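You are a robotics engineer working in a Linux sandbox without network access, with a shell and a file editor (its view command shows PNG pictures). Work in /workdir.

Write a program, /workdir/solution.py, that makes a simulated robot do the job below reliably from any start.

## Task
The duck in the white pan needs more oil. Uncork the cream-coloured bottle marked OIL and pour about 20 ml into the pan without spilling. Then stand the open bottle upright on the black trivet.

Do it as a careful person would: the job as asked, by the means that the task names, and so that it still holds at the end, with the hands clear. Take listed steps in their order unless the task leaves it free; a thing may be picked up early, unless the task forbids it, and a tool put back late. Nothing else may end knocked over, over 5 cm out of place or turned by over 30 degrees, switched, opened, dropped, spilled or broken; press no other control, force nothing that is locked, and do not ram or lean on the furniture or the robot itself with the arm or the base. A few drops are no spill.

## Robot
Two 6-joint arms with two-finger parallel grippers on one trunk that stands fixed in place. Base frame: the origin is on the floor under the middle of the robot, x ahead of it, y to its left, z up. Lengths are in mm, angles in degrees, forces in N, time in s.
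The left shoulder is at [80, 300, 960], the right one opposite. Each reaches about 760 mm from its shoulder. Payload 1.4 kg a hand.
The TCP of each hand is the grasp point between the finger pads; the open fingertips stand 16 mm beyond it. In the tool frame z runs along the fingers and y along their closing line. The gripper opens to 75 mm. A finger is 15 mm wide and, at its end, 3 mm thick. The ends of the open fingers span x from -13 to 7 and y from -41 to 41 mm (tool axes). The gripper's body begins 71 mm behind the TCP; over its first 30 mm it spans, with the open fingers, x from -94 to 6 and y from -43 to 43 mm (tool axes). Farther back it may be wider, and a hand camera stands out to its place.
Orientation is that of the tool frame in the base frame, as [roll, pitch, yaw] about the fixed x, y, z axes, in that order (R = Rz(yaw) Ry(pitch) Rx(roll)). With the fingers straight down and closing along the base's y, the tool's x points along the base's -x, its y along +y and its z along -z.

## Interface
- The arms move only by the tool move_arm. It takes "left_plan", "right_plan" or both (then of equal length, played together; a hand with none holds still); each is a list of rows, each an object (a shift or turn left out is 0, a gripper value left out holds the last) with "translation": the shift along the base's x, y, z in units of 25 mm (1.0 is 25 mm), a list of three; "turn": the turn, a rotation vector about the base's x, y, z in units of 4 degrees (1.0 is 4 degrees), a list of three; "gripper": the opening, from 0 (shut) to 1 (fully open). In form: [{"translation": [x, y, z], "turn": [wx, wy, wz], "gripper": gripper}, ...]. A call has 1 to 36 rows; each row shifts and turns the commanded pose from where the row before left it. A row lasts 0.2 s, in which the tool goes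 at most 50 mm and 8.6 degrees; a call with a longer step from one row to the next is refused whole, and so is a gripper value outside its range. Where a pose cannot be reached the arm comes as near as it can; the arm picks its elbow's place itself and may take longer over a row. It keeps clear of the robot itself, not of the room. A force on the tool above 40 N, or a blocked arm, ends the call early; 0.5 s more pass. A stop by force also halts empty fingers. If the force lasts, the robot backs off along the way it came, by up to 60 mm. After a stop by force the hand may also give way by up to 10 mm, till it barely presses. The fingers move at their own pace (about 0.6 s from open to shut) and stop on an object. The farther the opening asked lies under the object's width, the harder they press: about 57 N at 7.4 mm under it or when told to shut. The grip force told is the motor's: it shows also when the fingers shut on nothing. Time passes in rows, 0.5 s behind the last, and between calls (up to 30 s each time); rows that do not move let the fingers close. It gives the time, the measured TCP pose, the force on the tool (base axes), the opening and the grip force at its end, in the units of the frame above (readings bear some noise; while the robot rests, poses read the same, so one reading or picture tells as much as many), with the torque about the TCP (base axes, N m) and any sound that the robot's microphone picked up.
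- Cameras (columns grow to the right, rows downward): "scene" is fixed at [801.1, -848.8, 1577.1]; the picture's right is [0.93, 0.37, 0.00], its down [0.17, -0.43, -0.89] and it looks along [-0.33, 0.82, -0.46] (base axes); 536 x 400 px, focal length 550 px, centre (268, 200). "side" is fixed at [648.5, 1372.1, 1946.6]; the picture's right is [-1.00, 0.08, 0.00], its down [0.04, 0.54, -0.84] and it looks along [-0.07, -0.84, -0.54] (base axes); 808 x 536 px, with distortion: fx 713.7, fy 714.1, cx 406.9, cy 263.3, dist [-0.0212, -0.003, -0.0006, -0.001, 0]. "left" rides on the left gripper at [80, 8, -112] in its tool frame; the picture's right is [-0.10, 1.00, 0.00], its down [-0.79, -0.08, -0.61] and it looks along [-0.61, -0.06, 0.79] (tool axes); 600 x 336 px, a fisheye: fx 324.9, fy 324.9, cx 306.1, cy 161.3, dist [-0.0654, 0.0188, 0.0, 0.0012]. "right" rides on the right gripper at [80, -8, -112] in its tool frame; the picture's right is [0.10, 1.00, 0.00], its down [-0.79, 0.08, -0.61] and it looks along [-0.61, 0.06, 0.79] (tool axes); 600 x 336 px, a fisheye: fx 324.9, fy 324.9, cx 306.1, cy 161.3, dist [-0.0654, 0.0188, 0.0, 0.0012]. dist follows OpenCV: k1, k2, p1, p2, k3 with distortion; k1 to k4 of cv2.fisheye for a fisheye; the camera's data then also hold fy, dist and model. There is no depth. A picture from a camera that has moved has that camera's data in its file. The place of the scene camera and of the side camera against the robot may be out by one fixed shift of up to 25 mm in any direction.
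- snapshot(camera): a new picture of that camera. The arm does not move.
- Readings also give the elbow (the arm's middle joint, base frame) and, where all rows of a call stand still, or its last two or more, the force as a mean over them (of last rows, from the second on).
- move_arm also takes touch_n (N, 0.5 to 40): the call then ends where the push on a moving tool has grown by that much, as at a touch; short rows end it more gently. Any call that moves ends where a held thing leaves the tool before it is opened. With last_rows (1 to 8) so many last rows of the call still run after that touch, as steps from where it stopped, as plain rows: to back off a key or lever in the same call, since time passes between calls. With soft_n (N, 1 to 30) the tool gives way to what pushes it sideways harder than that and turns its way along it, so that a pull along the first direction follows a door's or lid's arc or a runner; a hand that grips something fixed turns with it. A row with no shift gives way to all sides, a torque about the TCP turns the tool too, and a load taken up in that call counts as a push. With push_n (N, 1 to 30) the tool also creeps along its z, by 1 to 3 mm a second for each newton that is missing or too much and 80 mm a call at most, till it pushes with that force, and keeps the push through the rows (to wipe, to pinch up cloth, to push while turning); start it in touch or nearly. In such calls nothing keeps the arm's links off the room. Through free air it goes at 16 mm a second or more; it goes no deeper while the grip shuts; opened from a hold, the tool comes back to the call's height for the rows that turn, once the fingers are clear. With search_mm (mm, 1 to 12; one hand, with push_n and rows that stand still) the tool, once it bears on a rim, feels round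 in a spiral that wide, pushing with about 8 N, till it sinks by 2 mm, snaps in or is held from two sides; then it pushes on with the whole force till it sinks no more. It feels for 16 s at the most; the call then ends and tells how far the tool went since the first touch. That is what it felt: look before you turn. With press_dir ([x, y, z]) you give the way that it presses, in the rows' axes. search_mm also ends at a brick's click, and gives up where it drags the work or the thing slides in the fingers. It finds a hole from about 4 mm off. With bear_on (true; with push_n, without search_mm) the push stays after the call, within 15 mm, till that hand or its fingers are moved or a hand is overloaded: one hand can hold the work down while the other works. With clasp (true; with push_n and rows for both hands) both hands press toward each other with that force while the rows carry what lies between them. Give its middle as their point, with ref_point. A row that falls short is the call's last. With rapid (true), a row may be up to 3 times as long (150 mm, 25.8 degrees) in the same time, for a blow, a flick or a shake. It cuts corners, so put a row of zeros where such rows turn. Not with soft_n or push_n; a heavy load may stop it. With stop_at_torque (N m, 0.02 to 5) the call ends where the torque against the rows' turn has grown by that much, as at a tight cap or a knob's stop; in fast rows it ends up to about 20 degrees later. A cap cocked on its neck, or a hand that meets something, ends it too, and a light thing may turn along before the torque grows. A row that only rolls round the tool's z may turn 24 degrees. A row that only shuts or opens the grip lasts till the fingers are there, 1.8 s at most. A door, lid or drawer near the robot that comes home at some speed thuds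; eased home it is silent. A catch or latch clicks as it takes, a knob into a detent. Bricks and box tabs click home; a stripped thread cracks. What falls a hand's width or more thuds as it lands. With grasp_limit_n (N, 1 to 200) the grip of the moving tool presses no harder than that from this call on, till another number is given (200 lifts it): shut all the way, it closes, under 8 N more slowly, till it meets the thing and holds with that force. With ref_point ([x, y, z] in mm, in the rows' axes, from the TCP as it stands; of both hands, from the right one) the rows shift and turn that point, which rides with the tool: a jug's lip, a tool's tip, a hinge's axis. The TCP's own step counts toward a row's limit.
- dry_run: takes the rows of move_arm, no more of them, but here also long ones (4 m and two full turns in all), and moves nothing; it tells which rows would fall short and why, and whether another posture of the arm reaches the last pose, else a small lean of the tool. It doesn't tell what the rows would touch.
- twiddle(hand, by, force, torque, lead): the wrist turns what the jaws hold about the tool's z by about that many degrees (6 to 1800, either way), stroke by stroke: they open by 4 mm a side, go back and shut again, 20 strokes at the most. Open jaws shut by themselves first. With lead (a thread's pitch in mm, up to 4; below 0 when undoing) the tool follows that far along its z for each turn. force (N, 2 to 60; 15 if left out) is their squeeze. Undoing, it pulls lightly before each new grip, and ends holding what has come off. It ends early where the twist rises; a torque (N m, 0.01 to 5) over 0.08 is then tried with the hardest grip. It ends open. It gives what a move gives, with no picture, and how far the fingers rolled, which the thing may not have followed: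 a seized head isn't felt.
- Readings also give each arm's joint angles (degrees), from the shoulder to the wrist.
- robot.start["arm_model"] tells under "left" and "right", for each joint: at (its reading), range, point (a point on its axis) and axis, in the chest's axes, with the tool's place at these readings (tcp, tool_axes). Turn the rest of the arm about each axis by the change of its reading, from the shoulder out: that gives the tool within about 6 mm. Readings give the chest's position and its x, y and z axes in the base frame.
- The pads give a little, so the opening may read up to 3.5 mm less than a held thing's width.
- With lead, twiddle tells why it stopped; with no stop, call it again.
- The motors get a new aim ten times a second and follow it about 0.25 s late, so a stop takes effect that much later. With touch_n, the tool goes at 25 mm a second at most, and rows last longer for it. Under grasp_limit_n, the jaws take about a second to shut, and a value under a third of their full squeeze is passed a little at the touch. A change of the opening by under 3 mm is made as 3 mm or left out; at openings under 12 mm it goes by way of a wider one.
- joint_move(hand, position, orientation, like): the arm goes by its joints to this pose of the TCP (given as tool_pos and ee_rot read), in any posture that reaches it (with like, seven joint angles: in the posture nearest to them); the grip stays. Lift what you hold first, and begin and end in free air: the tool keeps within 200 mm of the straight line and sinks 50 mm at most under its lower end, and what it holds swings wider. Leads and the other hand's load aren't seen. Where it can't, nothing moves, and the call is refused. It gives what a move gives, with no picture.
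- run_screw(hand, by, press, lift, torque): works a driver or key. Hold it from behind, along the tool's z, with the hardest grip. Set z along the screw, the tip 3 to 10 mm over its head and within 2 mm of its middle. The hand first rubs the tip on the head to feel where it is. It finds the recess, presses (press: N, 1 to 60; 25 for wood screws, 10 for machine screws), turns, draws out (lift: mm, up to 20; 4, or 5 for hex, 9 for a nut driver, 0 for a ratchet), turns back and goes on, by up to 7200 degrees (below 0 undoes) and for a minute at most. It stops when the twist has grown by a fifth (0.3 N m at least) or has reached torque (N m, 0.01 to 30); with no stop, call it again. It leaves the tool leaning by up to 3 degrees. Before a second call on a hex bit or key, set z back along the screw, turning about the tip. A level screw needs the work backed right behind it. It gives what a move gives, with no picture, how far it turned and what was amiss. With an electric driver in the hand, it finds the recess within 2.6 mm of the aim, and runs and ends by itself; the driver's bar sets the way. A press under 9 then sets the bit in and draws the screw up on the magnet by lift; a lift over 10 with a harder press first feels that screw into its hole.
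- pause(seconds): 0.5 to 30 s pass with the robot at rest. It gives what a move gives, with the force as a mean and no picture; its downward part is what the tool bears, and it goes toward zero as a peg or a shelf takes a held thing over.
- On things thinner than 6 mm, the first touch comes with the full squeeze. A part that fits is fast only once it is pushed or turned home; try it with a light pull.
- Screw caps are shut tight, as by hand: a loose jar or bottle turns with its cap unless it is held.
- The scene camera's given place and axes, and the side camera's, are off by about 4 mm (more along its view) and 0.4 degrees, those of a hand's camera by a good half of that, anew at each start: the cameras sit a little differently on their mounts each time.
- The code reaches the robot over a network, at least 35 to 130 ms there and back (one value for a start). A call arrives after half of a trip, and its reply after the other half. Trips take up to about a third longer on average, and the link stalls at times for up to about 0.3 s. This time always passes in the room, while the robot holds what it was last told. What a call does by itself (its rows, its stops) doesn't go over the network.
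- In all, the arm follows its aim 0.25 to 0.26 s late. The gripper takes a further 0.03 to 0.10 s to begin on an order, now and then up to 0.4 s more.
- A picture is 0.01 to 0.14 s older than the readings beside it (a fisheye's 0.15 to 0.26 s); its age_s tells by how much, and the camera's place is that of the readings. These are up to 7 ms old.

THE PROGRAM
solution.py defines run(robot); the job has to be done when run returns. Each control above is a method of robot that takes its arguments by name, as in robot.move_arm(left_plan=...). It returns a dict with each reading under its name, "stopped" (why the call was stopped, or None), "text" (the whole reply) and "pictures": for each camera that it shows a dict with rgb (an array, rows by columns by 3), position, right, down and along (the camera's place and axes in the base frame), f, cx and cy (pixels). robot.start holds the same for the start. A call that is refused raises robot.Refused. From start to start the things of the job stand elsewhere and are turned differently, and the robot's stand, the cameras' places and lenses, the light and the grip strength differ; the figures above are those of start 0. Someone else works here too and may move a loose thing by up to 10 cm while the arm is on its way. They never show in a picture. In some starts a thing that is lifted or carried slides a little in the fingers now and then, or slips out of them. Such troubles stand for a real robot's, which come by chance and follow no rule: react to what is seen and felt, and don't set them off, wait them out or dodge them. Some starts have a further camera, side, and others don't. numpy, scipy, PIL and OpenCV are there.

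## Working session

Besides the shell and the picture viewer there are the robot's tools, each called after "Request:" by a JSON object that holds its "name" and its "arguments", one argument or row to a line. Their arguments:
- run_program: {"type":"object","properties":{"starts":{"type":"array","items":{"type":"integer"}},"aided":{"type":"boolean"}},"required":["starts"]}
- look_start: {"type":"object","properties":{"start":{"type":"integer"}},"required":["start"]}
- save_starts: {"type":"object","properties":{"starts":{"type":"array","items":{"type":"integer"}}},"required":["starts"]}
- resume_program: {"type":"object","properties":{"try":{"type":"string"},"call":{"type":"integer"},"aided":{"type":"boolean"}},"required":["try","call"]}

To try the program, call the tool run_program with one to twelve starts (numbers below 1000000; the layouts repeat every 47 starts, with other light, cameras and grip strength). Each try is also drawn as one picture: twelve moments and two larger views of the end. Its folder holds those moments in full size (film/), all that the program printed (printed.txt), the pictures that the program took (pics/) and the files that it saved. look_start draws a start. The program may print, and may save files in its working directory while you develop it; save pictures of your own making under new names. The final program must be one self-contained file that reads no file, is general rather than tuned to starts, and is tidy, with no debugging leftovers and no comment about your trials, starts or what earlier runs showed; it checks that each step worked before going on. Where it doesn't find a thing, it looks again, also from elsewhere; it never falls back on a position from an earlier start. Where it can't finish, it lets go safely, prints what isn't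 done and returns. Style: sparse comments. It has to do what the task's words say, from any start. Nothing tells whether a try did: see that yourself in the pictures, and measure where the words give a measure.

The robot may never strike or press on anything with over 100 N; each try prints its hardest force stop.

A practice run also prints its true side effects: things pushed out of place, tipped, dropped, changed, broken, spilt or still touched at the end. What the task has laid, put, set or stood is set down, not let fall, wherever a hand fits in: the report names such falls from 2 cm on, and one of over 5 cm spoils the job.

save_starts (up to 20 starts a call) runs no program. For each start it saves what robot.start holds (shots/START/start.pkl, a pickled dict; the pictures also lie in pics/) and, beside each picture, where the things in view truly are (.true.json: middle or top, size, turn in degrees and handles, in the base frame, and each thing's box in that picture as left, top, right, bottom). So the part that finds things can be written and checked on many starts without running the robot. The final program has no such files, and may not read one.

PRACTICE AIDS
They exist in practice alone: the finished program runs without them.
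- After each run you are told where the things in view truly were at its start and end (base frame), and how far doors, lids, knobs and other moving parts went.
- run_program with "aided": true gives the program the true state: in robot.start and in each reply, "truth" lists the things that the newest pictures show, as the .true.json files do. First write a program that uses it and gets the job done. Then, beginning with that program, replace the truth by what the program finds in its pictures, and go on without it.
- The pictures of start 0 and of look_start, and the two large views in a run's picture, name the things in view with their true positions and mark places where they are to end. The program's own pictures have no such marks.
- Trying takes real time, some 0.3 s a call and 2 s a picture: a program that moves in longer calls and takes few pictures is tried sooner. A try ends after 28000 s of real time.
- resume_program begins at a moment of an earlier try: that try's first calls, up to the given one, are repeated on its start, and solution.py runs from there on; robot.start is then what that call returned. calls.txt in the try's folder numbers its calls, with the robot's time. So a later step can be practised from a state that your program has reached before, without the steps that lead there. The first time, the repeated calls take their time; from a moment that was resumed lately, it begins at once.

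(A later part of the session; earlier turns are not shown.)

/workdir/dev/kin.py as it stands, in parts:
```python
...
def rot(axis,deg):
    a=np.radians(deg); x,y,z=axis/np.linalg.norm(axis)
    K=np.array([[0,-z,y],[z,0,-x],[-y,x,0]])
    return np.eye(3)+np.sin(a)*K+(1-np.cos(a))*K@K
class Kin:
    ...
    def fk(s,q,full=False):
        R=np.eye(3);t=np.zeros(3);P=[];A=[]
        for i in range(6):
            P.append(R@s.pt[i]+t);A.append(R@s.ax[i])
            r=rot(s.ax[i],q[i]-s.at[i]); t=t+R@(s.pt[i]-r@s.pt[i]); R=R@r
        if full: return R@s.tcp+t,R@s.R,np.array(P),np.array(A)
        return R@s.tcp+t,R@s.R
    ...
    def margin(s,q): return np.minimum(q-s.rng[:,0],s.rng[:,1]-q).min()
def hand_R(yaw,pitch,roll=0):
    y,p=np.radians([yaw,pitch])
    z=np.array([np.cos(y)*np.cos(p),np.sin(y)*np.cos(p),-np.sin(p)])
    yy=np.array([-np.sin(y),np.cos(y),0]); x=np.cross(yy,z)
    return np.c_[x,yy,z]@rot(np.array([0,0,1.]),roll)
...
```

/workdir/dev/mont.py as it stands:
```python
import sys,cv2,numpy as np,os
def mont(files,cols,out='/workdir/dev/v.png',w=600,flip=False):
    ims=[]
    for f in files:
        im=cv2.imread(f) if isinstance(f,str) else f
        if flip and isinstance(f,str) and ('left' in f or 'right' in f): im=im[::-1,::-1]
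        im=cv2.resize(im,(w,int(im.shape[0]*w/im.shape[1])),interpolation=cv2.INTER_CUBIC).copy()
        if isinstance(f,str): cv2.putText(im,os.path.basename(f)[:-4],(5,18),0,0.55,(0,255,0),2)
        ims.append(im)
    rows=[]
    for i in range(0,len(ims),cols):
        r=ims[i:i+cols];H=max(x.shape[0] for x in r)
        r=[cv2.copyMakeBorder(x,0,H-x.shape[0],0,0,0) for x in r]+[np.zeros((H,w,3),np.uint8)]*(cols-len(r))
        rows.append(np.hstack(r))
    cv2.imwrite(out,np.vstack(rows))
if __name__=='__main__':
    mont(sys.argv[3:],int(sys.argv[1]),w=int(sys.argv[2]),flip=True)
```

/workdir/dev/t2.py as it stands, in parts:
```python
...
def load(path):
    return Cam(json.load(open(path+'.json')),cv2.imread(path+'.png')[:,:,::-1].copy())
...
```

View /workdir/dev/v.png

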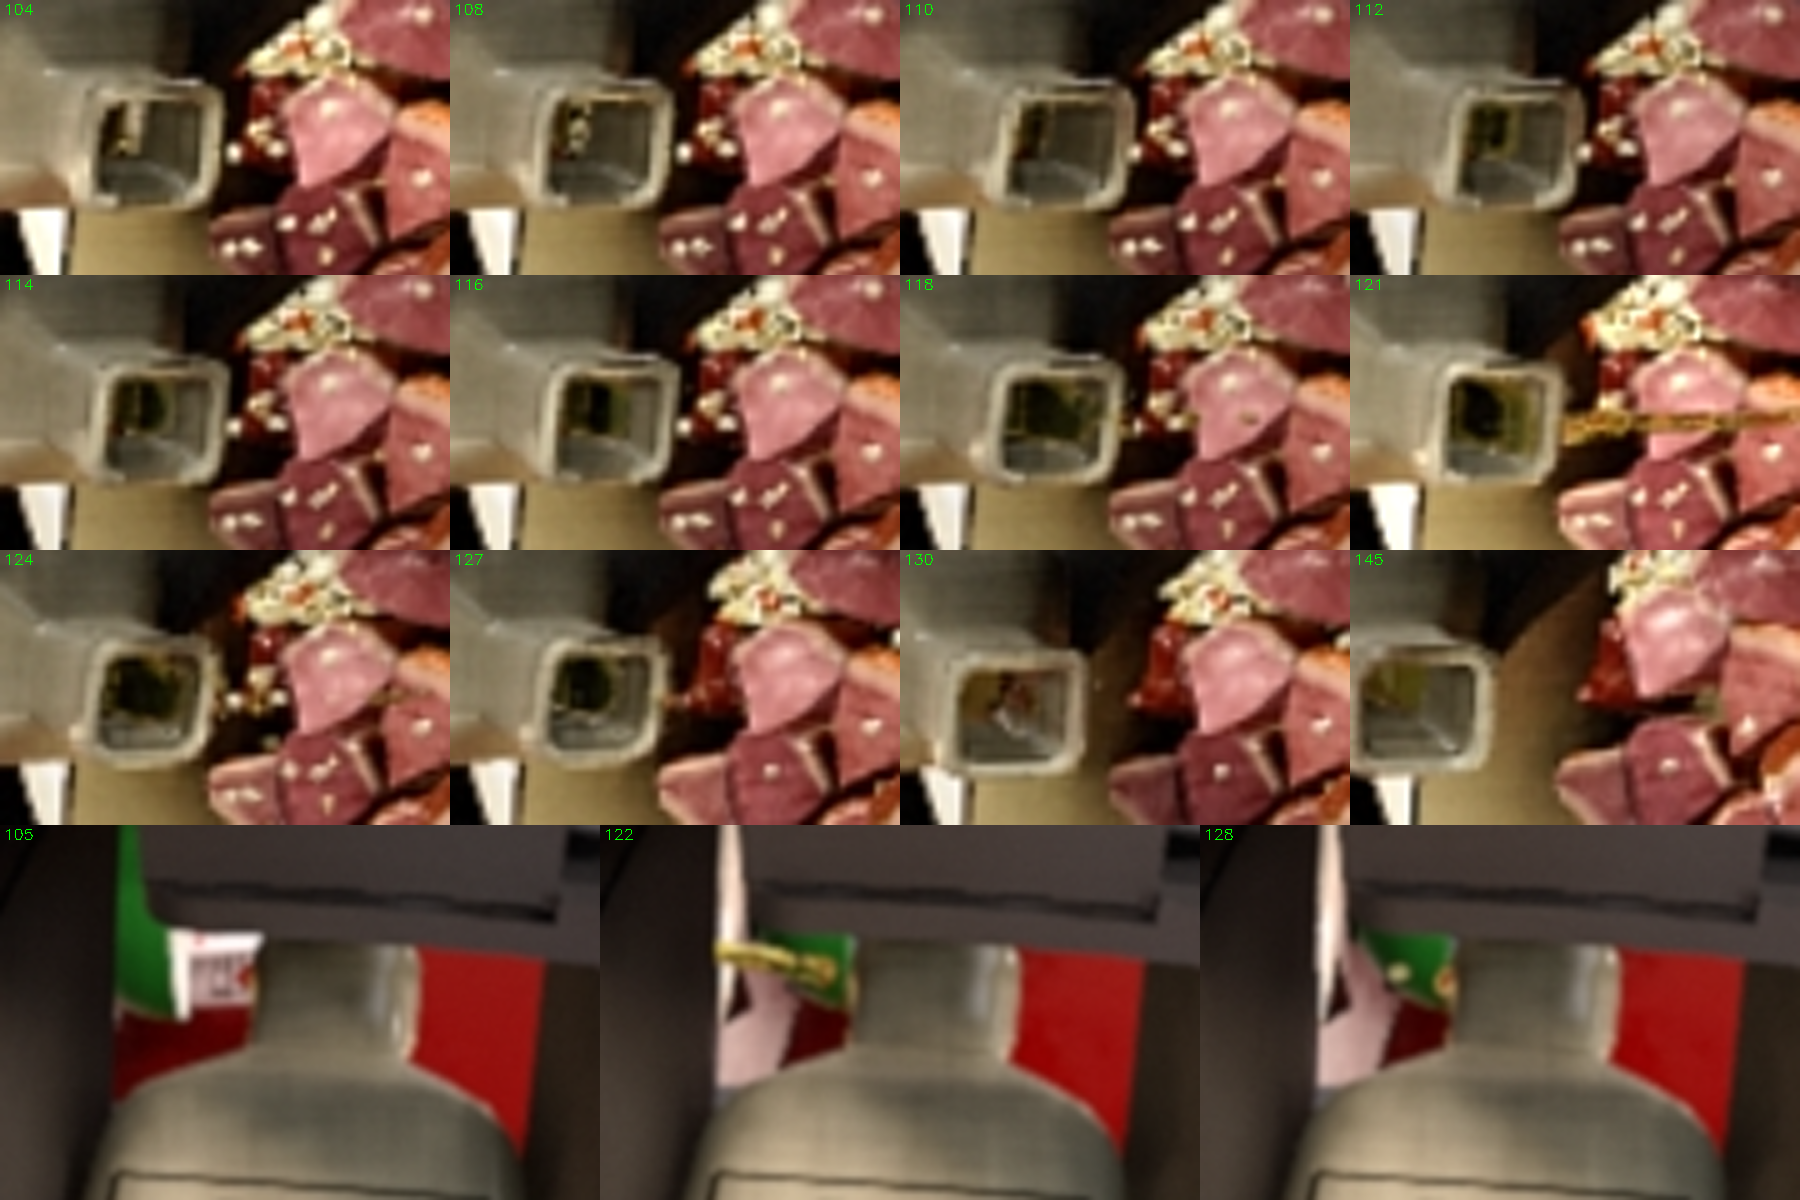

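```bash
cd /workdir && cat > dev/scan.py <<'E'
import sys; sys.path.insert(0,'dev')
from kin import *
np.set_printoptions(precision=0,suppress=True,linewidth=200)
st=pickle.load(open('shots/0/start.pkl','rb'))
L,Rr=Kin(st,'left'),Kin(st,'right')
def ik(k,p,R):
    q,e=k.ik(np.array(p,float),R,[0,20,110,0,90,0]); return f'{q}' if e<1 else f'--{e:.0f}'
for S in ([380,0,1150],[430,0,1150],[480,0,1150],[430,40,1150],[430,0,1200]):
    print('station',S)
    for y in (70,80,90):
        print('  R',y,ik(Rr,np.array(S)-[0,0,75],hand_R(y,15)),ik(Rr,np.array(S)-[0,0,110],hand_R(y,25)))
    for y in (70,80,90):
      for p in (40,50):
        R=hand_R(-y,p)
        print('  L',y,p,ik(L,np.array(S)-90*hand_R(-y,0)[:,2],R),ik(L,S,R),ik(L,np.array(S)+[0,0,80],hand_R(-y,p-10)))
E
python3 dev/scan.py; python3 dev/mont.py 4 480 $(for i in 0 2 3 4 5 7 9 12 15 20 25 33; do echo shots/$i/pics/000_side.png; done)
```

```text
station [380, 0, 1150]
  R 70 [ 31.  -6. 118.  -3.  52. -12.] [ 33.  -2. 114.   8.  57. -18.]
  R 80 [ 27.  -1. 113.   2.  40. -19.] [ 30.   3. 108.  16.  46. -27.]
  R 90 [ 25.   4. 105.  13.  29. -29.] [ 28.   8. 100.  27.  37. -39.]
  L 70 40 [ 26.  -1.  76.  65.  58. -32.] [ 36.  14.  60.  62.  65. -24.] [ 34.  18.  40.  68.  59. -20.]
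  L 70 50 [ 29.   8.  60.  79.  65. -34.] [ 38.  30.  29.  86.  70. -25.] --32
  L 80 40 [ 22.   7.  65.  76.  49. -46.] [ 34.  19.  52.  70.  56. -34.] --1
  L 80 50 --7 --71 --46
  L 90 40 --20 [ 32.  28.  37.  83.  50. -46.] --36
  L 90 50 --138 --90 --68
station [430, 0, 1150]
  R 70 [ 27.   4. 108.  -2.  48. -14.] [ 28.   8. 103.  11.  53. -21.]
  R 80 [ 24.   9. 102.   5.  37. -21.] [ 26.  13.  96.  20.  43. -30.]
  R 90 [ 22.  15.  92.  19.  27. -32.] [ 24.  19.  86.  34.  34. -43.]
  L 70 40 [ 22.  10.  63.  68.  55. -36.] [ 32.  27.  40.  70.  62. -27.] --13
  L 70 50 [ 25.  22.  42.  86.  63. -37.] --20 --47
  L 80 40 [ 19.  21.  47.  83.  48. -50.] --1 --25
  L 80 50 --98 --28 --51
  L 90 40 --120 --48 --38
  L 90 50 --132 --39 --59
station [480, 0, 1150]
  R 70 [ 23.  14.  97.   1.  45. -15.] [ 25.  18.  91.  15.  50. -23.]
  R 80 [ 21.  19.  88.  10.  34. -23.] [ 23.  23.  82.  26.  41. -33.]
  R 90 [ 20.  26.  75.  27.  25. -36.] [ 22.  31.  68.  43.  33. -47.]
  L 70 40 [ 19.  24.  44.  75.  53. -38.] --19 --39
  L 70 50 --19 --41 --71
  L 80 40 --24 --31 --55
  L 80 50 --53 --47 --73
  L 90 40 --38 --40 --69
  L 90 50 --78 --58 --81
station [430, 40, 1150]
  R 70 [ 32.   8. 104.  -3.  54. -11.] [ 34.  12.  99.   9.  57. -17.]
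  R 80 [ 29.  12.  98.   3.  42. -18.] [ 31.  16.  92.  17.  47. -26.]
  R 90 [ 27.  18.  89.  13.  31. -27.] [ 29.  22.  83.  29.  38. -37.]
  L 70 40 [ 15.   8.  64.  73.  51. -42.] [ 26.  22.  48.  70.  58. -31.] --5
  L 70 50 [ 19.  18.  46.  88.  60. -44.] --18 --34
  L 80 40 --3 [ 25.  31.  31.  83.  51. -43.] --26
  L 80 50 --105 --46 --43
  L 90 40 --122 --79 --57
  L 90 50 --161 --81 --59
station [430, 0, 1200]
  R 70 [ 27.   3.  98.   9.  48. -14.] [ 28.   8.  92.  22.  53. -21.]
  R 80 [ 24.   8.  91.  17.  37. -21.] [ 26.  13.  85.  31.  43. -30.]
  R 90 [ 22.  15.  80.  30.  27. -32.] [ 24.  20.  73.  45.  34. -43.]
  L 70 40 --3 --26 --44
  L 70 50 --100 --47 --80
  L 80 40 --95 --33 --56
  L 80 50 --113 --53 --82
  L 90 40 --118 --43 --73
  L 90 50 --130 --65 --89
```

View /workdir/dev/v.png

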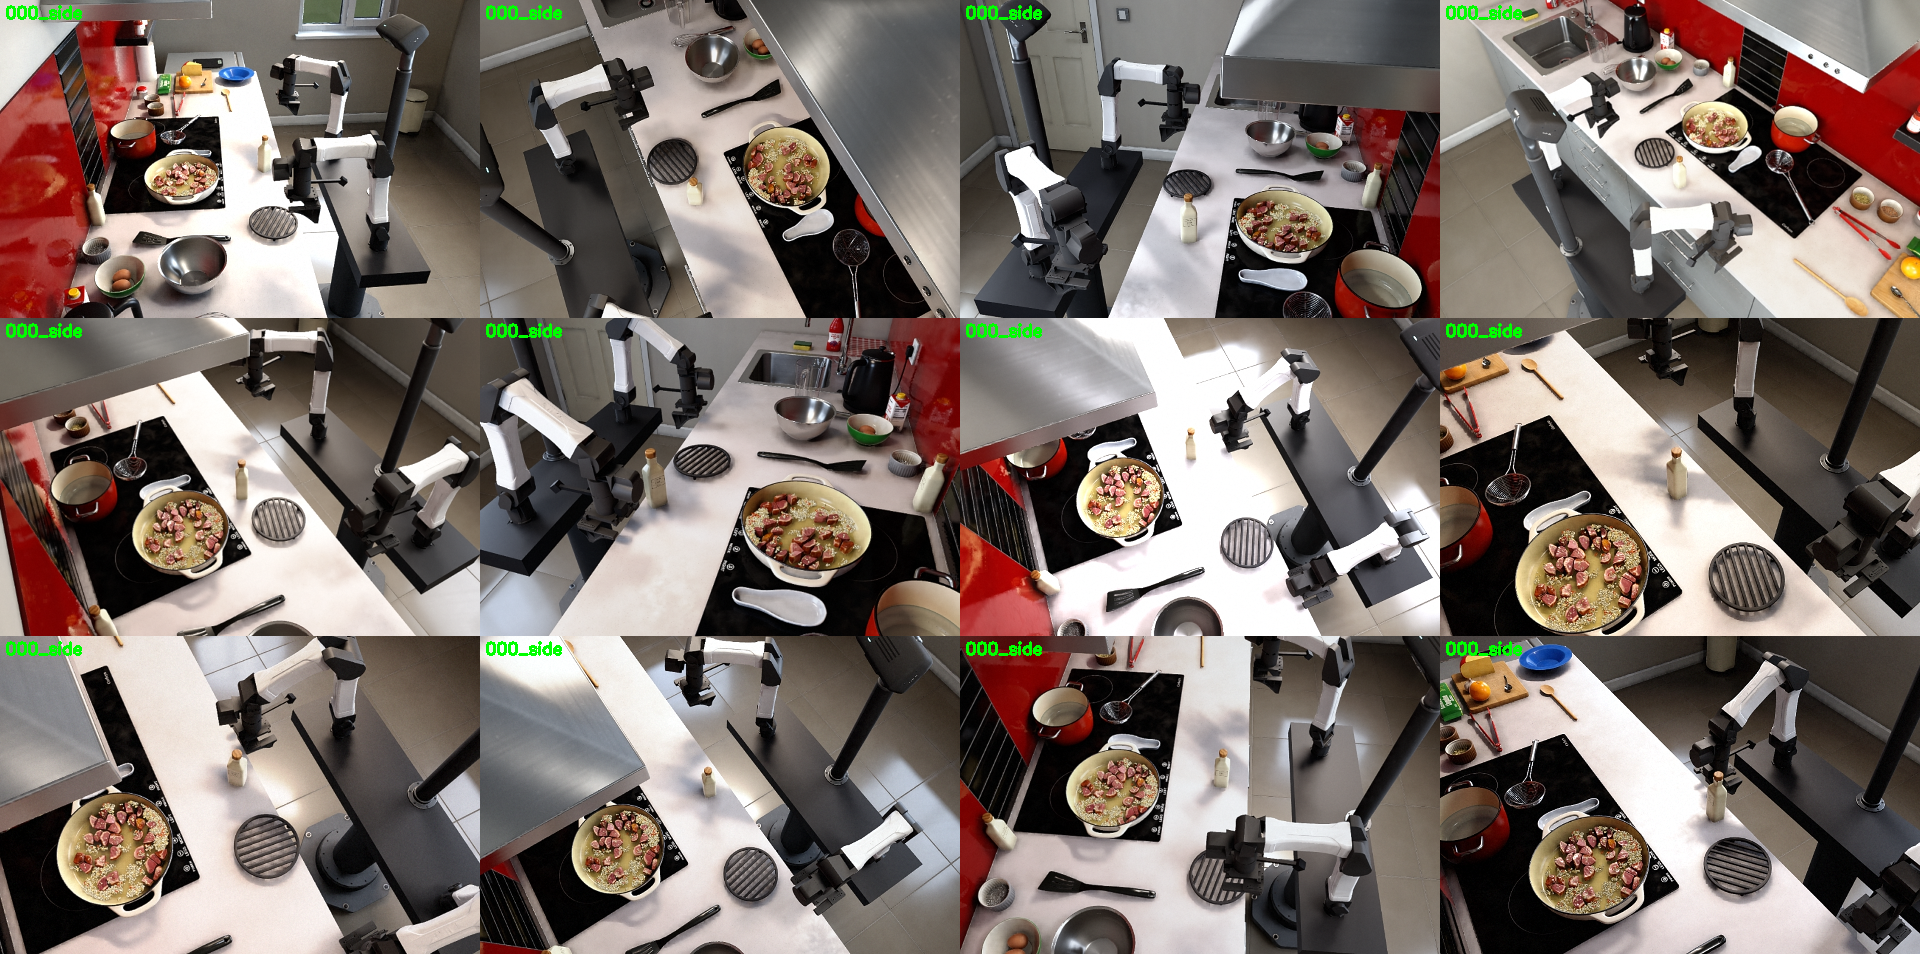

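```bash
cd /workdir && cat > dev/scan.py <<'E'
import sys; sys.path.insert(0,'dev')
from kin import *
np.set_printoptions(precision=0,suppress=True,linewidth=220)
st=pickle.load(open('shots/0/start.pkl','rb'))
L,Rr=Kin(st,'left'),Kin(st,'right')
def ik(k,p,R):
    q,e=k.ik(np.array(p,float),R,[0,20,110,0,90,0]); return f'{str(q):32}' if e<1 else f'{"--%.0f"%e:32}'
print('look')
for d in (280,330,400,500,600,700):
    B=np.array([60+d,-300,980.]); row=''
    for pitch,el,D in ((58,35,320),(50,30,320),(45,25,300)):
        R=hand_R(0,pitch); c=B+D*np.array([-np.cos(np.radians(el)),0,np.sin(np.radians(el))])
        p=c-R@[80,-8,-112]; row+=f'{p} '+ik(Rr,p,R)
    print(d,row)
print('grasp')
for d in (280,330,400,600,700):
  for dev in (0,25,45,-45):
    B=np.array([60+d,-300,988.]); R=hand_R(dev,15); h=hand_R(dev,0)[:,2]
    print(d,dev,ik(Rr,B,R),ik(Rr,B-90*h+[0,0,15],R),ik(Rr,B-90*h+[0,0,120],hand_R(dev,30)))
print('station')
K=np.array([80,80,80,10,10,10.])
def pulled(k,p,R,F):
    q,e=k.ik(np.array(p,float),R,[0,20,110,0,90,0]); p0,R0,P,A=k.fk(q,True)
    dq=np.degrees(np.cross(A,p0-P)@F/1000/K); p1,R1=k.fk(q+dq)
    return f'e{e:.0f} q{q} dq{dq} dp{p1-p0} m{k.margin(q+dq):.0f}'
for S in ([400,0,1200],[400,40,1200],[360,20,1200]):
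  for al in (20,30):
   for y in (75,85):
    T=rot(hand_R(y,0)[:,1],al); u=T[:,2]
    print(S,al,y,'R',pulled(Rr,S-75*u,T@hand_R(y,15),-15*u))
    for ap in (160,175):
      print('      L',ap,pulled(L,S,T@hand_R(y-ap,50),15*u))
E
python3 dev/scan.py
```

```text
look
280 [ 205. -292. 1111.] [  5. -36.  99.  85.  93.   4.] [ 196. -292. 1106.] [  7. -45. 106.  80.  95.   5.] [ 204. -292. 1084.] [  8. -52. 116.  71.  96.   6.] 
330 [ 255. -292. 1111.] [  3. -27.  96.  79.  92.   3.] [ 246. -292. 1106.] [  4. -37. 105.  72.  93.   3.] [ 254. -292. 1084.] [  4. -43. 115.  63.  93.   3.] 
400 [ 325. -292. 1111.] [  2. -14.  89.  73.  91.   2.] [ 316. -292. 1106.] [  2. -24. 100.  64.  92.   2.] [ 324. -292. 1084.] [  3. -29. 111.  53.  92.   2.] 
500 [ 425. -292. 1111.] [ 1.  7. 70. 72. 91.  1.]       [ 416. -292. 1106.] [ 2. -4. 86. 58. 91.  1.]       [ 424. -292. 1084.] [ 2. -8. 98. 46. 91.  1.]       
600 [ 525. -292. 1111.] --23                            [ 516. -292. 1106.] [ 1. 19. 59. 62. 91.  1.]       [ 524. -292. 1084.] [ 1. 14. 74. 47. 91.  1.]       
700 [ 625. -292. 1111.] --69                            [ 616. -292. 1106.] --32                            [ 624. -292. 1084.] --3                             
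grasp
280 0 [ -0. -53. 163.  -4.  90.  -0.]  [ -0. -87. 159.  34.  90.  -0.]  [ -0. -55. 121.  54.  90.  -0.] 
280 25 [-24. -42. 158.  -4.  44. -16.]  [-58. -44. 146.  53.  17. -65.]  [-46. -36. 111.  74.  35. -55.] 
280 45 [-31. -24. 144.  18.  20. -46.]  --21                             --79                            
280 -45 [ 31. -24. 144.  18. 160.  46.]  --21                             --79                            
330 0 [ -0. -34. 158. -19.  90.  -0.]  [ -0. -69. 161.  14.  90.  -0.]  [ -0. -45. 121.  45.  90.  -0.] 
330 25 [-18. -26. 153. -16.  49. -14.]  [-42. -43. 152.  15.  27. -31.]  [-33. -31. 112.  57.  43. -39.] 
330 45 [-25. -14. 140.   2.  25. -36.]  [-46.  -5. 123.  68.  15. -96.]  [-40.  -8.  93.  86.  30. -80.] 
330 -45 [ 25. -14. 140.   2. 155.  36.]  [ 46.  -5. 123.  68. 165.  96.]  [ 40.  -8.  93.  86. 150.  80.] 
400 0 [ -0. -13. 146. -28.  90.  -0.]  [ -0. -43. 157.  -9.  90.  -0.]  [ -0. -31. 116.  35.  90.  -0.] 
400 25 [-13.  -8. 141. -24.  53. -12.]  [-29. -27. 148.  -7.  39. -20.]  [-23. -20. 108.  43.  50. -29.] 
400 45 [-20.   1. 129.  -8.  29. -29.]  [-36.  -3. 123.  30.  17. -59.]  [-31.   0.  86.  70.  33. -63.] 
400 -45 [ 20.   1. 129.  -8. 151.  29.]  [ 36.  -3. 123.  30. 163.  59.]  [ 31.   0.  87.  70. 147.  63.] 
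600 0 [ -0.  29.  98. -22.  90.  -0.]  [ -0.  10. 121. -25.  90.  -0.]  [-0. 12. 80. 27. 90. -0.]       
600 25 [ -8.  32.  91. -16.  59.  -9.]  [-15.  17. 111. -18.  52. -12.]  [-12.  21.  68.  37.  58. -21.] 
600 45 [-12.  41.  75.   0.  36. -22.]  [-21.  31.  86.   7.  28. -31.]  --8                             
600 -45 [ 12.  41.  75.   0. 144.  22.]  [ 21.  31.  86.   7. 152.  31.]  --8                             
700 0 [-0. 52. 58. -5. 90. -0.]        [ -0.  30.  93. -18.  90.  -0.]  [-0. 42. 36. 42. 90. -0.]       
700 25 [-6. 59. 46.  3. 60. -9.]        [-12.  37.  80.  -9.  55. -11.]  --17                            
700 45 --20                             [-18.  57.  41.  22.  31. -27.]  --67                            
700 -45 --20                             [ 18.  57.  41.  22. 149.  27.]  --67                            
station
[400, 0, 1200] 20 75 R e0 q[ 29.   9.  73.  53.  54. -31.] dq[-1.  4.  4. 14.  7. -0.] dp[-29. -43. -77.] m21
      L 160 e35 q[ 27.  33.  22.  83.  40. -37.] dq[-1. -4. -3. -8. -3. -0.] dp[-2.  6. 68.] m13
      L 175 e75 q[ 26.  35.  22.  82.  33. -58.] dq[-2. -5. -3. -8. -4. -1.] dp[-5.  6. 73.] m14
[400, 0, 1200] 20 85 R e0 q[ 27.  16.  62.  65.  46. -43.] dq[-1.  4.  4. 11.  9. -0.] dp[-15. -41. -70.] m12
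      L 160 e0 q[ 29.  27.  31.  75.  48. -25.] dq[-1. -5. -3. -8. -3. -0.] dp[-2.  6. 73.] m21
      L 175 e37 q[ 27.  33.  22.  83.  39. -43.] dq[-1. -5. -3. -7. -4. -0.] dp[-7.  5. 68.] m11
[400, 0, 1200] 30 75 R e0 q[ 30.  17.  55.  72.  60. -35.] dq[-1.  3.  3. 14.  7. -0.] dp[-29. -51. -58.] m1
      L 160 e0 q[ 25.  26.  41.  68.  31. -30.] dq[-2. -4. -3. -6. -3. -0.] dp[-1. 12. 61.] m26
      L 175 e40 q[ 24.  34.  27.  82.  23. -54.] dq[-2. -4. -3. -5. -5. -0.] dp[-6. 12. 57.] m11
[400, 0, 1200] 30 85 R e0 q[ 28.  26.  41.  84.  54. -47.] dq[-2.  3.  3. 11.  9. -0.] dp[-14. -50. -53.] m-8
      L 160 e0 q[ 26.  14.  60.  50.  40. -17.] dq[-2. -4. -3. -8. -2. -0.] dp[ 0. 12. 74.] m36
      L 175 e0 q[ 25.  22.  47.  64.  30. -36.] dq[-2. -4. -3. -6. -4. -0.] dp[-6. 12. 64.] m25
[400, 40, 1200] 20 75 R e0 q[ 34.  13.  69.  51.  58. -26.] dq[-1.  4.  4. 15.  6. -0.] dp[-30. -46. -83.] m22
      L 160 e69 q[ 22.  32.  22.  87.  37. -44.] dq[-1. -4. -3. -8. -4. -0.] dp[-2.  4. 62.] m8
      L 175 e110 q[ 21.  32.  25.  83.  31. -67.] dq[-2. -4. -3. -9. -4. -1.] dp[-5.  6. 74.] m14
[400, 40, 1200] 20 85 R e0 q[ 32.  20.  58.  61.  49. -37.] dq[-1.  4.  4. 13.  8. -0.] dp[-17. -44. -76.] m14
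      L 160 e0 q[ 23.  23.  38.  77.  44. -30.] dq[-1. -4. -3. -7. -3. -0.] dp[-2.  3. 65.] m18
      L 175 e72 q[ 22.  31.  23.  88.  36. -51.] dq[-1. -4. -3. -7. -4. -0.] dp[-7.  3. 62.] m7
[400, 40, 1200] 30 75 R e0 q[ 36.  23.  47.  72.  63. -30.] dq[-1.  3.  3. 15.  6. -0.] dp[-29. -54. -63.] m1
      L 160 e0 q[ 19.  25.  40.  77.  27. -38.] dq[-2. -4. -3. -5. -4. -0.] dp[-3. 10. 53.] m16
      L 175 e84 q[ 18.  31.  31.  84.  21. -65.] dq[-2. -4. -2. -6. -5. -1.] dp[-5. 11. 57.] m9
[400, 40, 1200] 30 85 R e0 q[ 33.  33.  29.  86.  56. -42.] dq[-2.  3.  3. 13.  9. -0.] dp[-14. -52. -57.] m-10
      L 160 e0 q[ 20.  12.  62.  55.  35. -23.] dq[-2. -4. -3. -7. -2. -0.] dp[-0. 10. 65.] m31
      L 175 e0 q[ 19.  21.  46.  73.  26. -45.] dq[-2. -4. -3. -5. -4. -0.] dp[-8.  9. 56.] m20
[360, 20, 1200] 20 75 R e0 q[ 35.   3.  81.  49.  58. -25.] dq[-1.  3.  4. 15.  6. -0.] dp[-32. -47. -79.] m24
      L 160 e0 q[ 28.  23.  37.  83.  40. -37.] dq[-1. -4. -3. -7. -4. -0.] dp[-3.  2. 58.] m11
      L 175 e89 q[ 26.  27.  30.  85.  33. -59.] dq[-1. -4. -3. -7. -4. -1.] dp[-5.  4. 65.] m11
[360, 20, 1200] 20 85 R e0 q[ 33.   9.  73.  58.  49. -37.] dq[-1.  4.  4. 13.  8. -0.] dp[-19. -44. -72.] m18
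      L 160 e0 q[ 29.  12.  54.  68.  48. -24.] dq[-1. -4. -3. -8. -3. -0.] dp[ 0.  2. 69.] m28
      L 175 e0 q[ 27.  21.  39.  82.  39. -44.] dq[-1. -4. -3. -6. -4. -0.] dp[-7.  2. 59.] m11
[360, 20, 1200] 30 75 R e0 q[ 37.  11.  64.  67.  64. -29.] dq[-1.  3.  3. 15.  6. -0.] dp[-32. -54. -60.] m5
      L 160 e0 q[ 24.  12.  59.  63.  31. -30.] dq[-2. -4. -3. -6. -3. -0.] dp[-0.  8. 56.] m26
      L 175 e0 q[ 23.  25.  38.  88.  23. -56.] dq[-2. -4. -2. -4. -5. -0.] dp[-8.  8. 49.] m4
[360, 20, 1200] 30 85 R e0 q[ 34.  17.  55.  76.  57. -41.] dq[-1.  3.  3. 13.  8. -0.] dp[-18. -52. -55.] m-1
      L 160 e0 q[ 26.   3.  72.  48.  40. -17.] dq[-2. -4. -3. -8. -2. -0.] dp[ 1.  8. 68.] m36
      L 175 e0 q[ 24.  10.  63.  60.  30. -36.] dq[-2. -4. -3. -6. -4. -0.] dp[-5.  8. 59.] m24
```

```bash
cd /workdir && cat > dev/scan2.py <<'E'
import sys,itertools; sys.path.insert(0,'dev')
from kin import *
np.set_printoptions(precision=0,suppress=True,linewidth=220)
st=pickle.load(open('shots/0/start.pkl','rb'))
L,Rr=Kin(st,'left'),Kin(st,'right')
print(L.rng, L.fk([0,0,90,0,90,0],True))
for k in (L,Rr): k.rng[2,0]=25; k.rng[4]=[15,165]
K=np.array([80,80,80,10,10,10.])
def pulled(k,p,R,F):
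    q,e=k.ik(np.array(p,float),R,[0,20,110,0,90,0],it=30); p0,R0,P,A=k.fk(q,True)
    dq=np.degrees(np.cross(A,p0-P)@F/1000/K); p1,R1=k.fk(q+dq)
    return (min(k.margin(q),k.margin(q+dq)) if e<1 else -e),p1,R1,q
out=[]
for x,y,z,al,h in itertools.product((370,410),(-40,0,40,80),(1190,1220),(15,25,35),(75,85,95)):
    S=np.array([x,y,z],float);T=rot(hand_R(h,0)[:,1],al); u=T[:,2]; R=T@hand_R(h,15)
    m,p1,R1,q=pulled(Rr,S-75*u,R,-20*u); low=(p1+R1@R.T@(-86*u))[2]-18
    if m<3: continue
    for ap in (155,165,175):
        RL=T@hand_R(h-ap,48)
        m2,_,_,q2=pulled(L,S,RL,20*u)
        if m2<3: continue
        m3=pulled(L,S-80*(T@hand_R(h-ap,0)[:,2])+15*u,RL,0*u)[0]
        out.append((round(min(m,m2,m3)),round(low),x,y,z,al,h,ap,round(m),round(m2),round(m3),str(q),str(q2)))
for o in sorted(out,reverse=True)[:25]: print(o)
E
time python3 dev/scan2.py
```

```text
[[-148.  173.]
 [ -88.  118.]
 [   2.  175.]
 [ -88.   88.]
 [   2.  178.]
 [-118.  118.]] (array([ 565.,  300., 1240.]), array([[ 0.,  0.,  1.],
       [-0.,  1., -0.],
       [-1., -0.,  0.]]), array([[  60.,  300.,  919.],
       [  80.,  300.,  960.],
       [  80.,  300., 1224.],
       [ 325.,  300., 1284.],
       [ 399.,  300., 1324.],
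       [ 434.,  300., 1284.]]), array([[ 0.,  0., -1.],
       [ 0.,  1.,  0.],
       [ 0.,  1., -0.],
       [ 0.,  1.,  0.],
       [-0.,  0.,  1.],
       [-1.,  0., -0.]]))
(19, 938, 370, 0, 1190, 15, 85, 155, 23, 21, 19, '[ 28.   5.  82.  49.  43. -37.]', '[ 33.  15.  51.  66.  57. -19.]')
(17, 936, 370, 40, 1190, 15, 95, 155, 17, 28, 23, '[ 32.  17.  68.  58.  39. -45.]', '[ 30.   5.  64.  60.  62. -14.]')
(16, 936, 370, 40, 1190, 15, 95, 165, 17, 23, 16, '[ 32.  17.  68.  58.  39. -45.]', '[ 28.   8.  60.  65.  54. -24.]')
(16, 929, 370, 80, 1190, 15, 95, 155, 18, 24, 16, '[ 37.  21.  62.  54.  42. -39.]', '[ 23.   2.  66.  64.  57. -19.]')
(13, 945, 370, -40, 1190, 15, 85, 155, 19, 13, 24, '[ 22.   3.  84.  55.  39. -45.]', '[ 39.  21.  43.  66.  61. -15.]')
(13, 943, 370, 0, 1190, 15, 95, 175, 13, 19, 13, '[ 26.  14.  70.  64.  36. -52.]', '[ 32.  17.  48.  69.  51. -30.]')
(13, 943, 370, 0, 1190, 15, 95, 165, 13, 25, 23, '[ 26.  14.  70.  64.  36. -52.]', '[ 34.  13.  55.  63.  58. -19.]')
(13, 943, 370, 0, 1190, 15, 95, 155, 13, 29, 28, '[ 26.  14.  70.  64.  36. -52.]', '[ 36.  10.  59.  59.  66. -10.]')
(12, 931, 370, 40, 1190, 15, 85, 155, 26, 20, 12, '[ 34.   9.  79.  45.  48. -32.]', '[ 28.  11.  56.  68.  52. -24.]')
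(11, 969, 370, 0, 1190, 25, 75, 155, 11, 21, 16, '[ 32.   5.  76.  57.  59. -31.]', '[ 28.  14.  59.  59.  39. -23.]')
(11, 926, 410, 80, 1190, 15, 95, 155, 11, 21, 16, '[ 33.  32.  45.  63.  40. -43.]', '[ 21.  12.  55.  67.  55. -21.]')
(10, 933, 410, 40, 1190, 15, 95, 165, 10, 16, 14, '[ 29.  27.  52.  66.  38. -49.]', '[ 25.  19.  45.  70.  52. -27.]')
(10, 933, 410, 40, 1190, 15, 95, 155, 10, 22, 22, '[ 29.  27.  52.  66.  38. -49.]', '[ 27.  15.  52.  64.  59. -16.]')
(9, 974, 370, -40, 1190, 25, 75, 165, 9, 17, 14, '[ 26.   2.  79.  61.  55. -37.]', '[ 32.  23.  46.  64.  36. -30.]')
(9, 974, 370, -40, 1190, 25, 75, 155, 9, 25, 21, '[ 26.   2.  79.  61.  55. -37.]', '[ 34.  18.  55.  55.  43. -18.]')
(9, 938, 370, 0, 1190, 15, 85, 165, 23, 14, 9, '[ 28.   5.  82.  49.  43. -37.]', '[ 32.  20.  44.  73.  49. -30.]')
(9, 927, 410, 40, 1190, 15, 85, 155, 22, 10, 9, '[ 31.  18.  68.  49.  45. -35.]', '[ 25.  23.  39.  75.  50. -27.]')
(8, 968, 370, 40, 1220, 15, 95, 155, 8, 17, 15, '[ 32.  20.  55.  67.  39. -45.]', '[ 30.  12.  47.  71.  62. -14.]')
(8, 966, 410, 0, 1190, 25, 75, 155, 8, 12, 15, '[ 29.  14.  66.  61.  56. -34.]', '[ 25.  26.  41.  67.  37. -26.]')
(8, 961, 370, 80, 1220, 15, 95, 155, 9, 15, 8, '[ 37.  25.  49.  64.  42. -39.]', '[ 23.   8.  51.  73.  57. -19.]')
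(7, 968, 370, 40, 1220, 15, 95, 165, 8, 12, 7, '[ 32.  20.  55.  67.  39. -45.]', '[ 28.  16.  41.  76.  54. -24.]')
(7, 967, 370, 40, 1190, 25, 85, 165, 7, 17, 13, '[ 35.  16.  63.  64.  54. -37.]', '[ 23.   7.  67.  58.  36. -30.]')
(7, 967, 370, 40, 1190, 25, 85, 155, 7, 26, 19, '[ 35.  16.  63.  64.  54. -37.]', '[ 24.   3.  72.  52.  44. -18.]')
(7, 964, 370, 40, 1190, 25, 75, 155, 12, 15, 7, '[ 38.  10.  72.  55.  62. -26.]', '[ 22.  11.  60.  65.  35. -30.]')
(7, 950, 370, -40, 1190, 15, 95, 175, 7, 11, 19, '[ 20.  12.  71.  72.  33. -61.]', '[ 38.  23.  40.  69.  55. -26.]')
real	0m1.603s
user	0m1.789s
sys	0m0.012s
```

```bash
mkdir -p /workdir/parts && cd /workdir && cat > parts/1_geo.py <<'E'
"""Uncork the oil bottle, pour about 20 ml into the pan, stand the bottle on the trivet.

Lengths are in mm and angles in degrees, in the base frame. A pose is (position, rotation matrix).
"""
import cv2
import numpy as np
from scipy.ndimage import gaussian_filter, map_coordinates, maximum_filter
from scipy.spatial.transform import Rotation

UP = np.array([0.0, 0.0, 1.0])
COUNTER_Z = 900.0
TRIVET_Z, TRIVET_RADIUS = 918.0, 90.0
PAN_RIM_Z, PAN_RADIUS = 963.0, 150.0
LIP_HEIGHT, CORK_HEIGHT = 152.0, 161.0


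class Trouble(Exception):
    """A step of the job did not work."""


# ---------------------------------------------------------------- geometry

def unit(v):
    return v / (np.linalg.norm(v, axis=-1, keepdims=True) + 1e-12)


def rotation(vector):
    return Rotation.from_rotvec(vector, degrees=True).as_matrix()


def rotvec(matrix):
    return Rotation.from_matrix(matrix).as_rotvec(degrees=True)


def level(heading):
    return np.array([np.cos(np.radians(heading)), np.sin(np.radians(heading)), 0.0])


def bearing(v):
    return np.degrees(np.arctan2(v[1], v[0]))


def lean(axis):
    return np.degrees(np.arccos(np.clip(axis[2], -1, 1)))


def hand_axes(heading, pitch, roll=0.0):
    """Tool axes with the fingers pointing along heading and pitch degrees below level."""
    z = level(heading) * np.cos(np.radians(pitch)) - UP * np.sin(np.radians(pitch))
    y = level(heading + 90)
    return np.column_stack([np.cross(y, z), y, z]) @ rotation(roll * UP)


def compose(outer, inner):
    return outer[0] + outer[1] @ inner[0], outer[1] @ inner[1]


def inverse(pose):
    return -pose[1].T @ pose[0], pose[1].T


class Chain:
    """Kinematics of one arm."""

    JOINTS = [0, 1, 3, 4, 5, 6]
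    STIFFNESS = np.array([80.0, 80.0, 80.0, 10.0, 10.0, 10.0])  # N m / rad

    def __init__(self, start, hand):
        model, chest = start["arm_model"][hand], np.array(start["chest position"])
        self.zero = np.array(model["at"])[self.JOINTS]
        self.limits = np.array(model["range"])[self.JOINTS]
        self.points = np.array(model["point"])[self.JOINTS] + chest
        self.axes = unit(np.array(model["axis"])[self.JOINTS])
        self.tool = (np.array(model["tcp"]) + chest,
                     Rotation.from_matrix(np.array(model["tool_axes"]).T).as_matrix())
        self.shoulder = self.points[0]

    def forward(self, q):
        """The tool pose and the Jacobian (shift rows, then turn rows, per radian)."""
        link, points, axes = (np.zeros(3), np.eye(3)), [], []
        for point, axis, angle in zip(self.points, self.axes, q - self.zero):
            points.append(link[0] + link[1] @ point)
            axes.append(link[1] @ axis)
            turn = rotation(axis * angle)
            link = compose(link, (point - turn @ point, turn))
        tool = compose(link, self.tool)
        return tool, np.vstack([np.cross(axes, tool[0] - points).T, np.transpose(axes)])

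    def solve(self, pose):
        """Joint angles for a pose, or None."""
        q, scale = np.array([0.0, 20, 110, 0, 90, 0]), np.array([1, 1, 1, 200, 200, 200.0])
        for _ in range(30):
            (p, axes), jacobian = self.forward(q)
            error = scale * np.r_[pose[0] - p, np.radians(rotvec(pose[1] @ axes.T))]
            if np.linalg.norm(error) < 0.5:
                return q
            jacobian = scale[:, None] * jacobian
            step = np.degrees(np.linalg.solve(jacobian.T @ jacobian + 25 * np.eye(6), jacobian.T @ error))
            q = np.clip(q + step * min(1, 20 / np.abs(step).max()), *self.limits.T)
        return None

    def margin(self, *poses):
        """Degrees left to the nearest joint limit, straight elbow or folded wrist; below 0 if out of reach."""
        least = 90.0
        for pose in poses:
            q = self.solve(pose)
            if q is None:
                return -1.0
            least = min(least, *(q - self.limits[:, 0]), *(self.limits[:, 1] - q), q[2] - 32, 80 - abs(q[4] - 90))
        return least

    def give(self, q, force):
        """The shift and turn of the command with which the soft joints put out this force at the TCP."""
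        before, jacobian = self.forward(q)
        after, _ = self.forward(q + np.degrees(jacobian[:3].T @ force / 1000 / self.STIFFNESS))
        return after[0] - before[0], rotvec(after[1] @ before[1].T)


E
cat > parts/3_motion.py <<'E'
# ---------------------------------------------------------------- motion

class Arms:
    """Moves by the measured pose, so that sag and friction are made up for."""

    def __init__(self, robot):
        self.robot, self.reading = robot, robot.start
        self.chain = {hand: Chain(robot.start, hand) for hand in ("left", "right")}

    def pose(self, hand):
        return (np.array(self.reading[hand + "_tool_pos"]),
                Rotation.from_euler("xyz", self.reading[hand + "_ee_rot"], degrees=True).as_matrix())

    def joints(self, hand):
        return np.array(self.reading[hand + "_joint angles"])[Chain.JOINTS]

    def gap(self, hand):
        return self.reading[hand + "_finger_gap"]

    def look(self, camera):
        picture = self.robot.snapshot(camera=camera)["pictures"][camera]
        if camera in self.chain:
            return View(picture, self.pose(camera), self.gap(camera))
        return View(picture)

    def wait(self, seconds):
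        self.reading = self.robot.pause(seconds=seconds)

    def shift(self, pace=1.0, rest=0, **moves):
        """Shift and turn the commanded poses, hand=(shift, turn), with a soft start and end."""
        size = max(max(np.linalg.norm(d) / 40, np.linalg.norm(w) / 7) for d, w in moves.values()) / pace
        count = 1 if size < 0.35 else int(np.ceil(size + 1.5))
        shares = np.minimum(np.minimum(np.arange(1, count + 1), np.arange(count, 0, -1)), 2.5)
        shares = np.r_[shares / shares.sum(), np.zeros(rest)]
        for first in range(0, len(shares), 36):
            self.reading = self.robot.move_arm(**{
                hand + "_plan": [{"translation": (d * share / 25).tolist(), "turn": (w * share / 4).tolist()}
                                 for share in shares[first:first + 36]] for hand, (d, w) in moves.items()})
            if self.reading["stopped"]:
                raise Trouble("a move was stopped: %s" % self.reading["stopped"])

    def error(self, hand, target):
        p, axes = self.pose(hand)
        return target[0] - p, rotvec(target[1] @ axes.T)

    def go(self, pace=1.0, exact=False, **targets):
        """Move to the poses, hand=pose; with exact, correct what is left and come to rest."""
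        for attempt in range(4 if exact else 1):
            errors = {hand: self.error(hand, target) for hand, target in targets.items()}
            if attempt and all(np.linalg.norm(d) < 3 and np.linalg.norm(w) < 1 for d, w in errors.values()):
                break
            self.shift(pace, rest=int(exact), **errors)

    def grip(self, hand, opening):
        self.reading = self.robot.move_arm(**{hand + "_plan": [{"gripper": opening / 75}, {"translation": [0, 0, 0]}]})
        return self.gap(hand)


E
cat > dev/trace.py <<'E'
np.set_printoptions(precision=1,suppress=True,linewidth=200)
_go=Arms.go
def _traced(self,pace=1.0,exact=False,**targets):
    _go(self,pace,exact,**targets)
    for h,t in targets.items():
        d,w=self.error(h,t); LOG('go',h,self.reading['t'],'to',t[0],'err',d,w,'F',self.reading[h+'_contact_force'],'q',self.joints(h).round())
    extra=[l for l in self.reading['text'].split('\n') if l and not l.startswith(('t:','left_','right_','chest','left joints','right joints','stops so far'))]
    if extra: LOG('   !',extra)
Arms.go=_traced
def LOG(*a):
    with open('log.txt','a') as f: print(*a,file=f)
def thing(T,name):
    return [t for t in T if t['name']==name and 'centre' in t][0]
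E
cat parts/1_geo.py parts/3_motion.py dev/trace.py - > solution.py <<'E'
import pickle
class View:
    def __init__(s,pic,hand=None,gap=None): s.pic,s.hand,s.gap=pic,hand,gap
def run(robot):
    A=Arms(robot); data={}
    T=[t for t in robot.start['truth']]
    b=thing(T,'oil bottle'); B=np.array(b['centre'][:2]+[900.]); tv=np.array(thing(T,'trivet')['centre']); pan=np.array(thing(T,'shallow casserole pan')['centre'])
    def snap(tag,c):
        r=robot.snapshot(camera=c)
        data[tag]=dict(pic=r['pictures'][c],hand=A.pose(c) if c in A.chain else None,gap=A.gap(c) if c in A.chain else None,truth=r['truth'])
        pickle.dump(data,open('data.pkl','wb'))
    if A.pose('left')[0][2]<1000:
        A.go(**{h:(A.pose(h)[0]*[1,1,0]+1030*UP,A.pose(h)[1]) for h in A.chain})
    A.go(**{h:(np.array([270,A.pose(h)[0][1],1160]),hand_axes(0,55)) for h in A.chain})
    ch=A.chain['right']; nat=bearing(B-ch.shoulder)
    for back in range(135,260,15):
        L1=(B-back*level(nat)+220*UP,hand_axes(nat,52))
        if ch.margin(L1)>5: break
    A.go(exact=True,right=L1,left=(np.array([290,330,1130.]),hand_axes(-25,68))); snap('top','right'); snap('survey','left')
    def poses(h): return [(B-60*level(h)+158*UP,hand_axes(h,30)),(B-25*level(h)+115*UP,hand_axes(h,18)),(B+88*UP,hand_axes(h,15))]
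    h=max((nat+(b['yaw']-nat)%90-k for k in (0,90)),key=lambda h:ch.margin(*poses(h)))
    LOG('bottle',B,'yaw',b['yaw'],'nat',nat,'heading',h,'margin',ch.margin(*poses(h)))
    for tag,p in zip('ABG',poses(h)):
        A.go(pace=.6,exact=True,right=p); snap(tag,'right')
    LOG('gap',A.grip('right',0),A.reading['t']); snap('held0','right')
    A.go(pace=.5,right=(A.pose('right')[0]+90*UP,A.pose('right')[1]))
    S=np.array([375,0,1190.]); Tl=rotation(18*level(87+90)); u=Tl[:,2]
    A.go(exact=True,right=(S-73*u,Tl@hand_axes(87,15))); snap('held1','right'); LOG('gap',A.gap('right'))
    A.go(left=(S-140*(Tl@level(-75))+15*u,Tl@hand_axes(-60,48)))
    A.go(exact=True,left=(S-80*(Tl@level(-75))+10*u,Tl@hand_axes(-75,48))); snap('cork','left'); snap('scene','scene')
    print(A.reading['t'],A.gap('right'))
E
```

```text
(no output)
```

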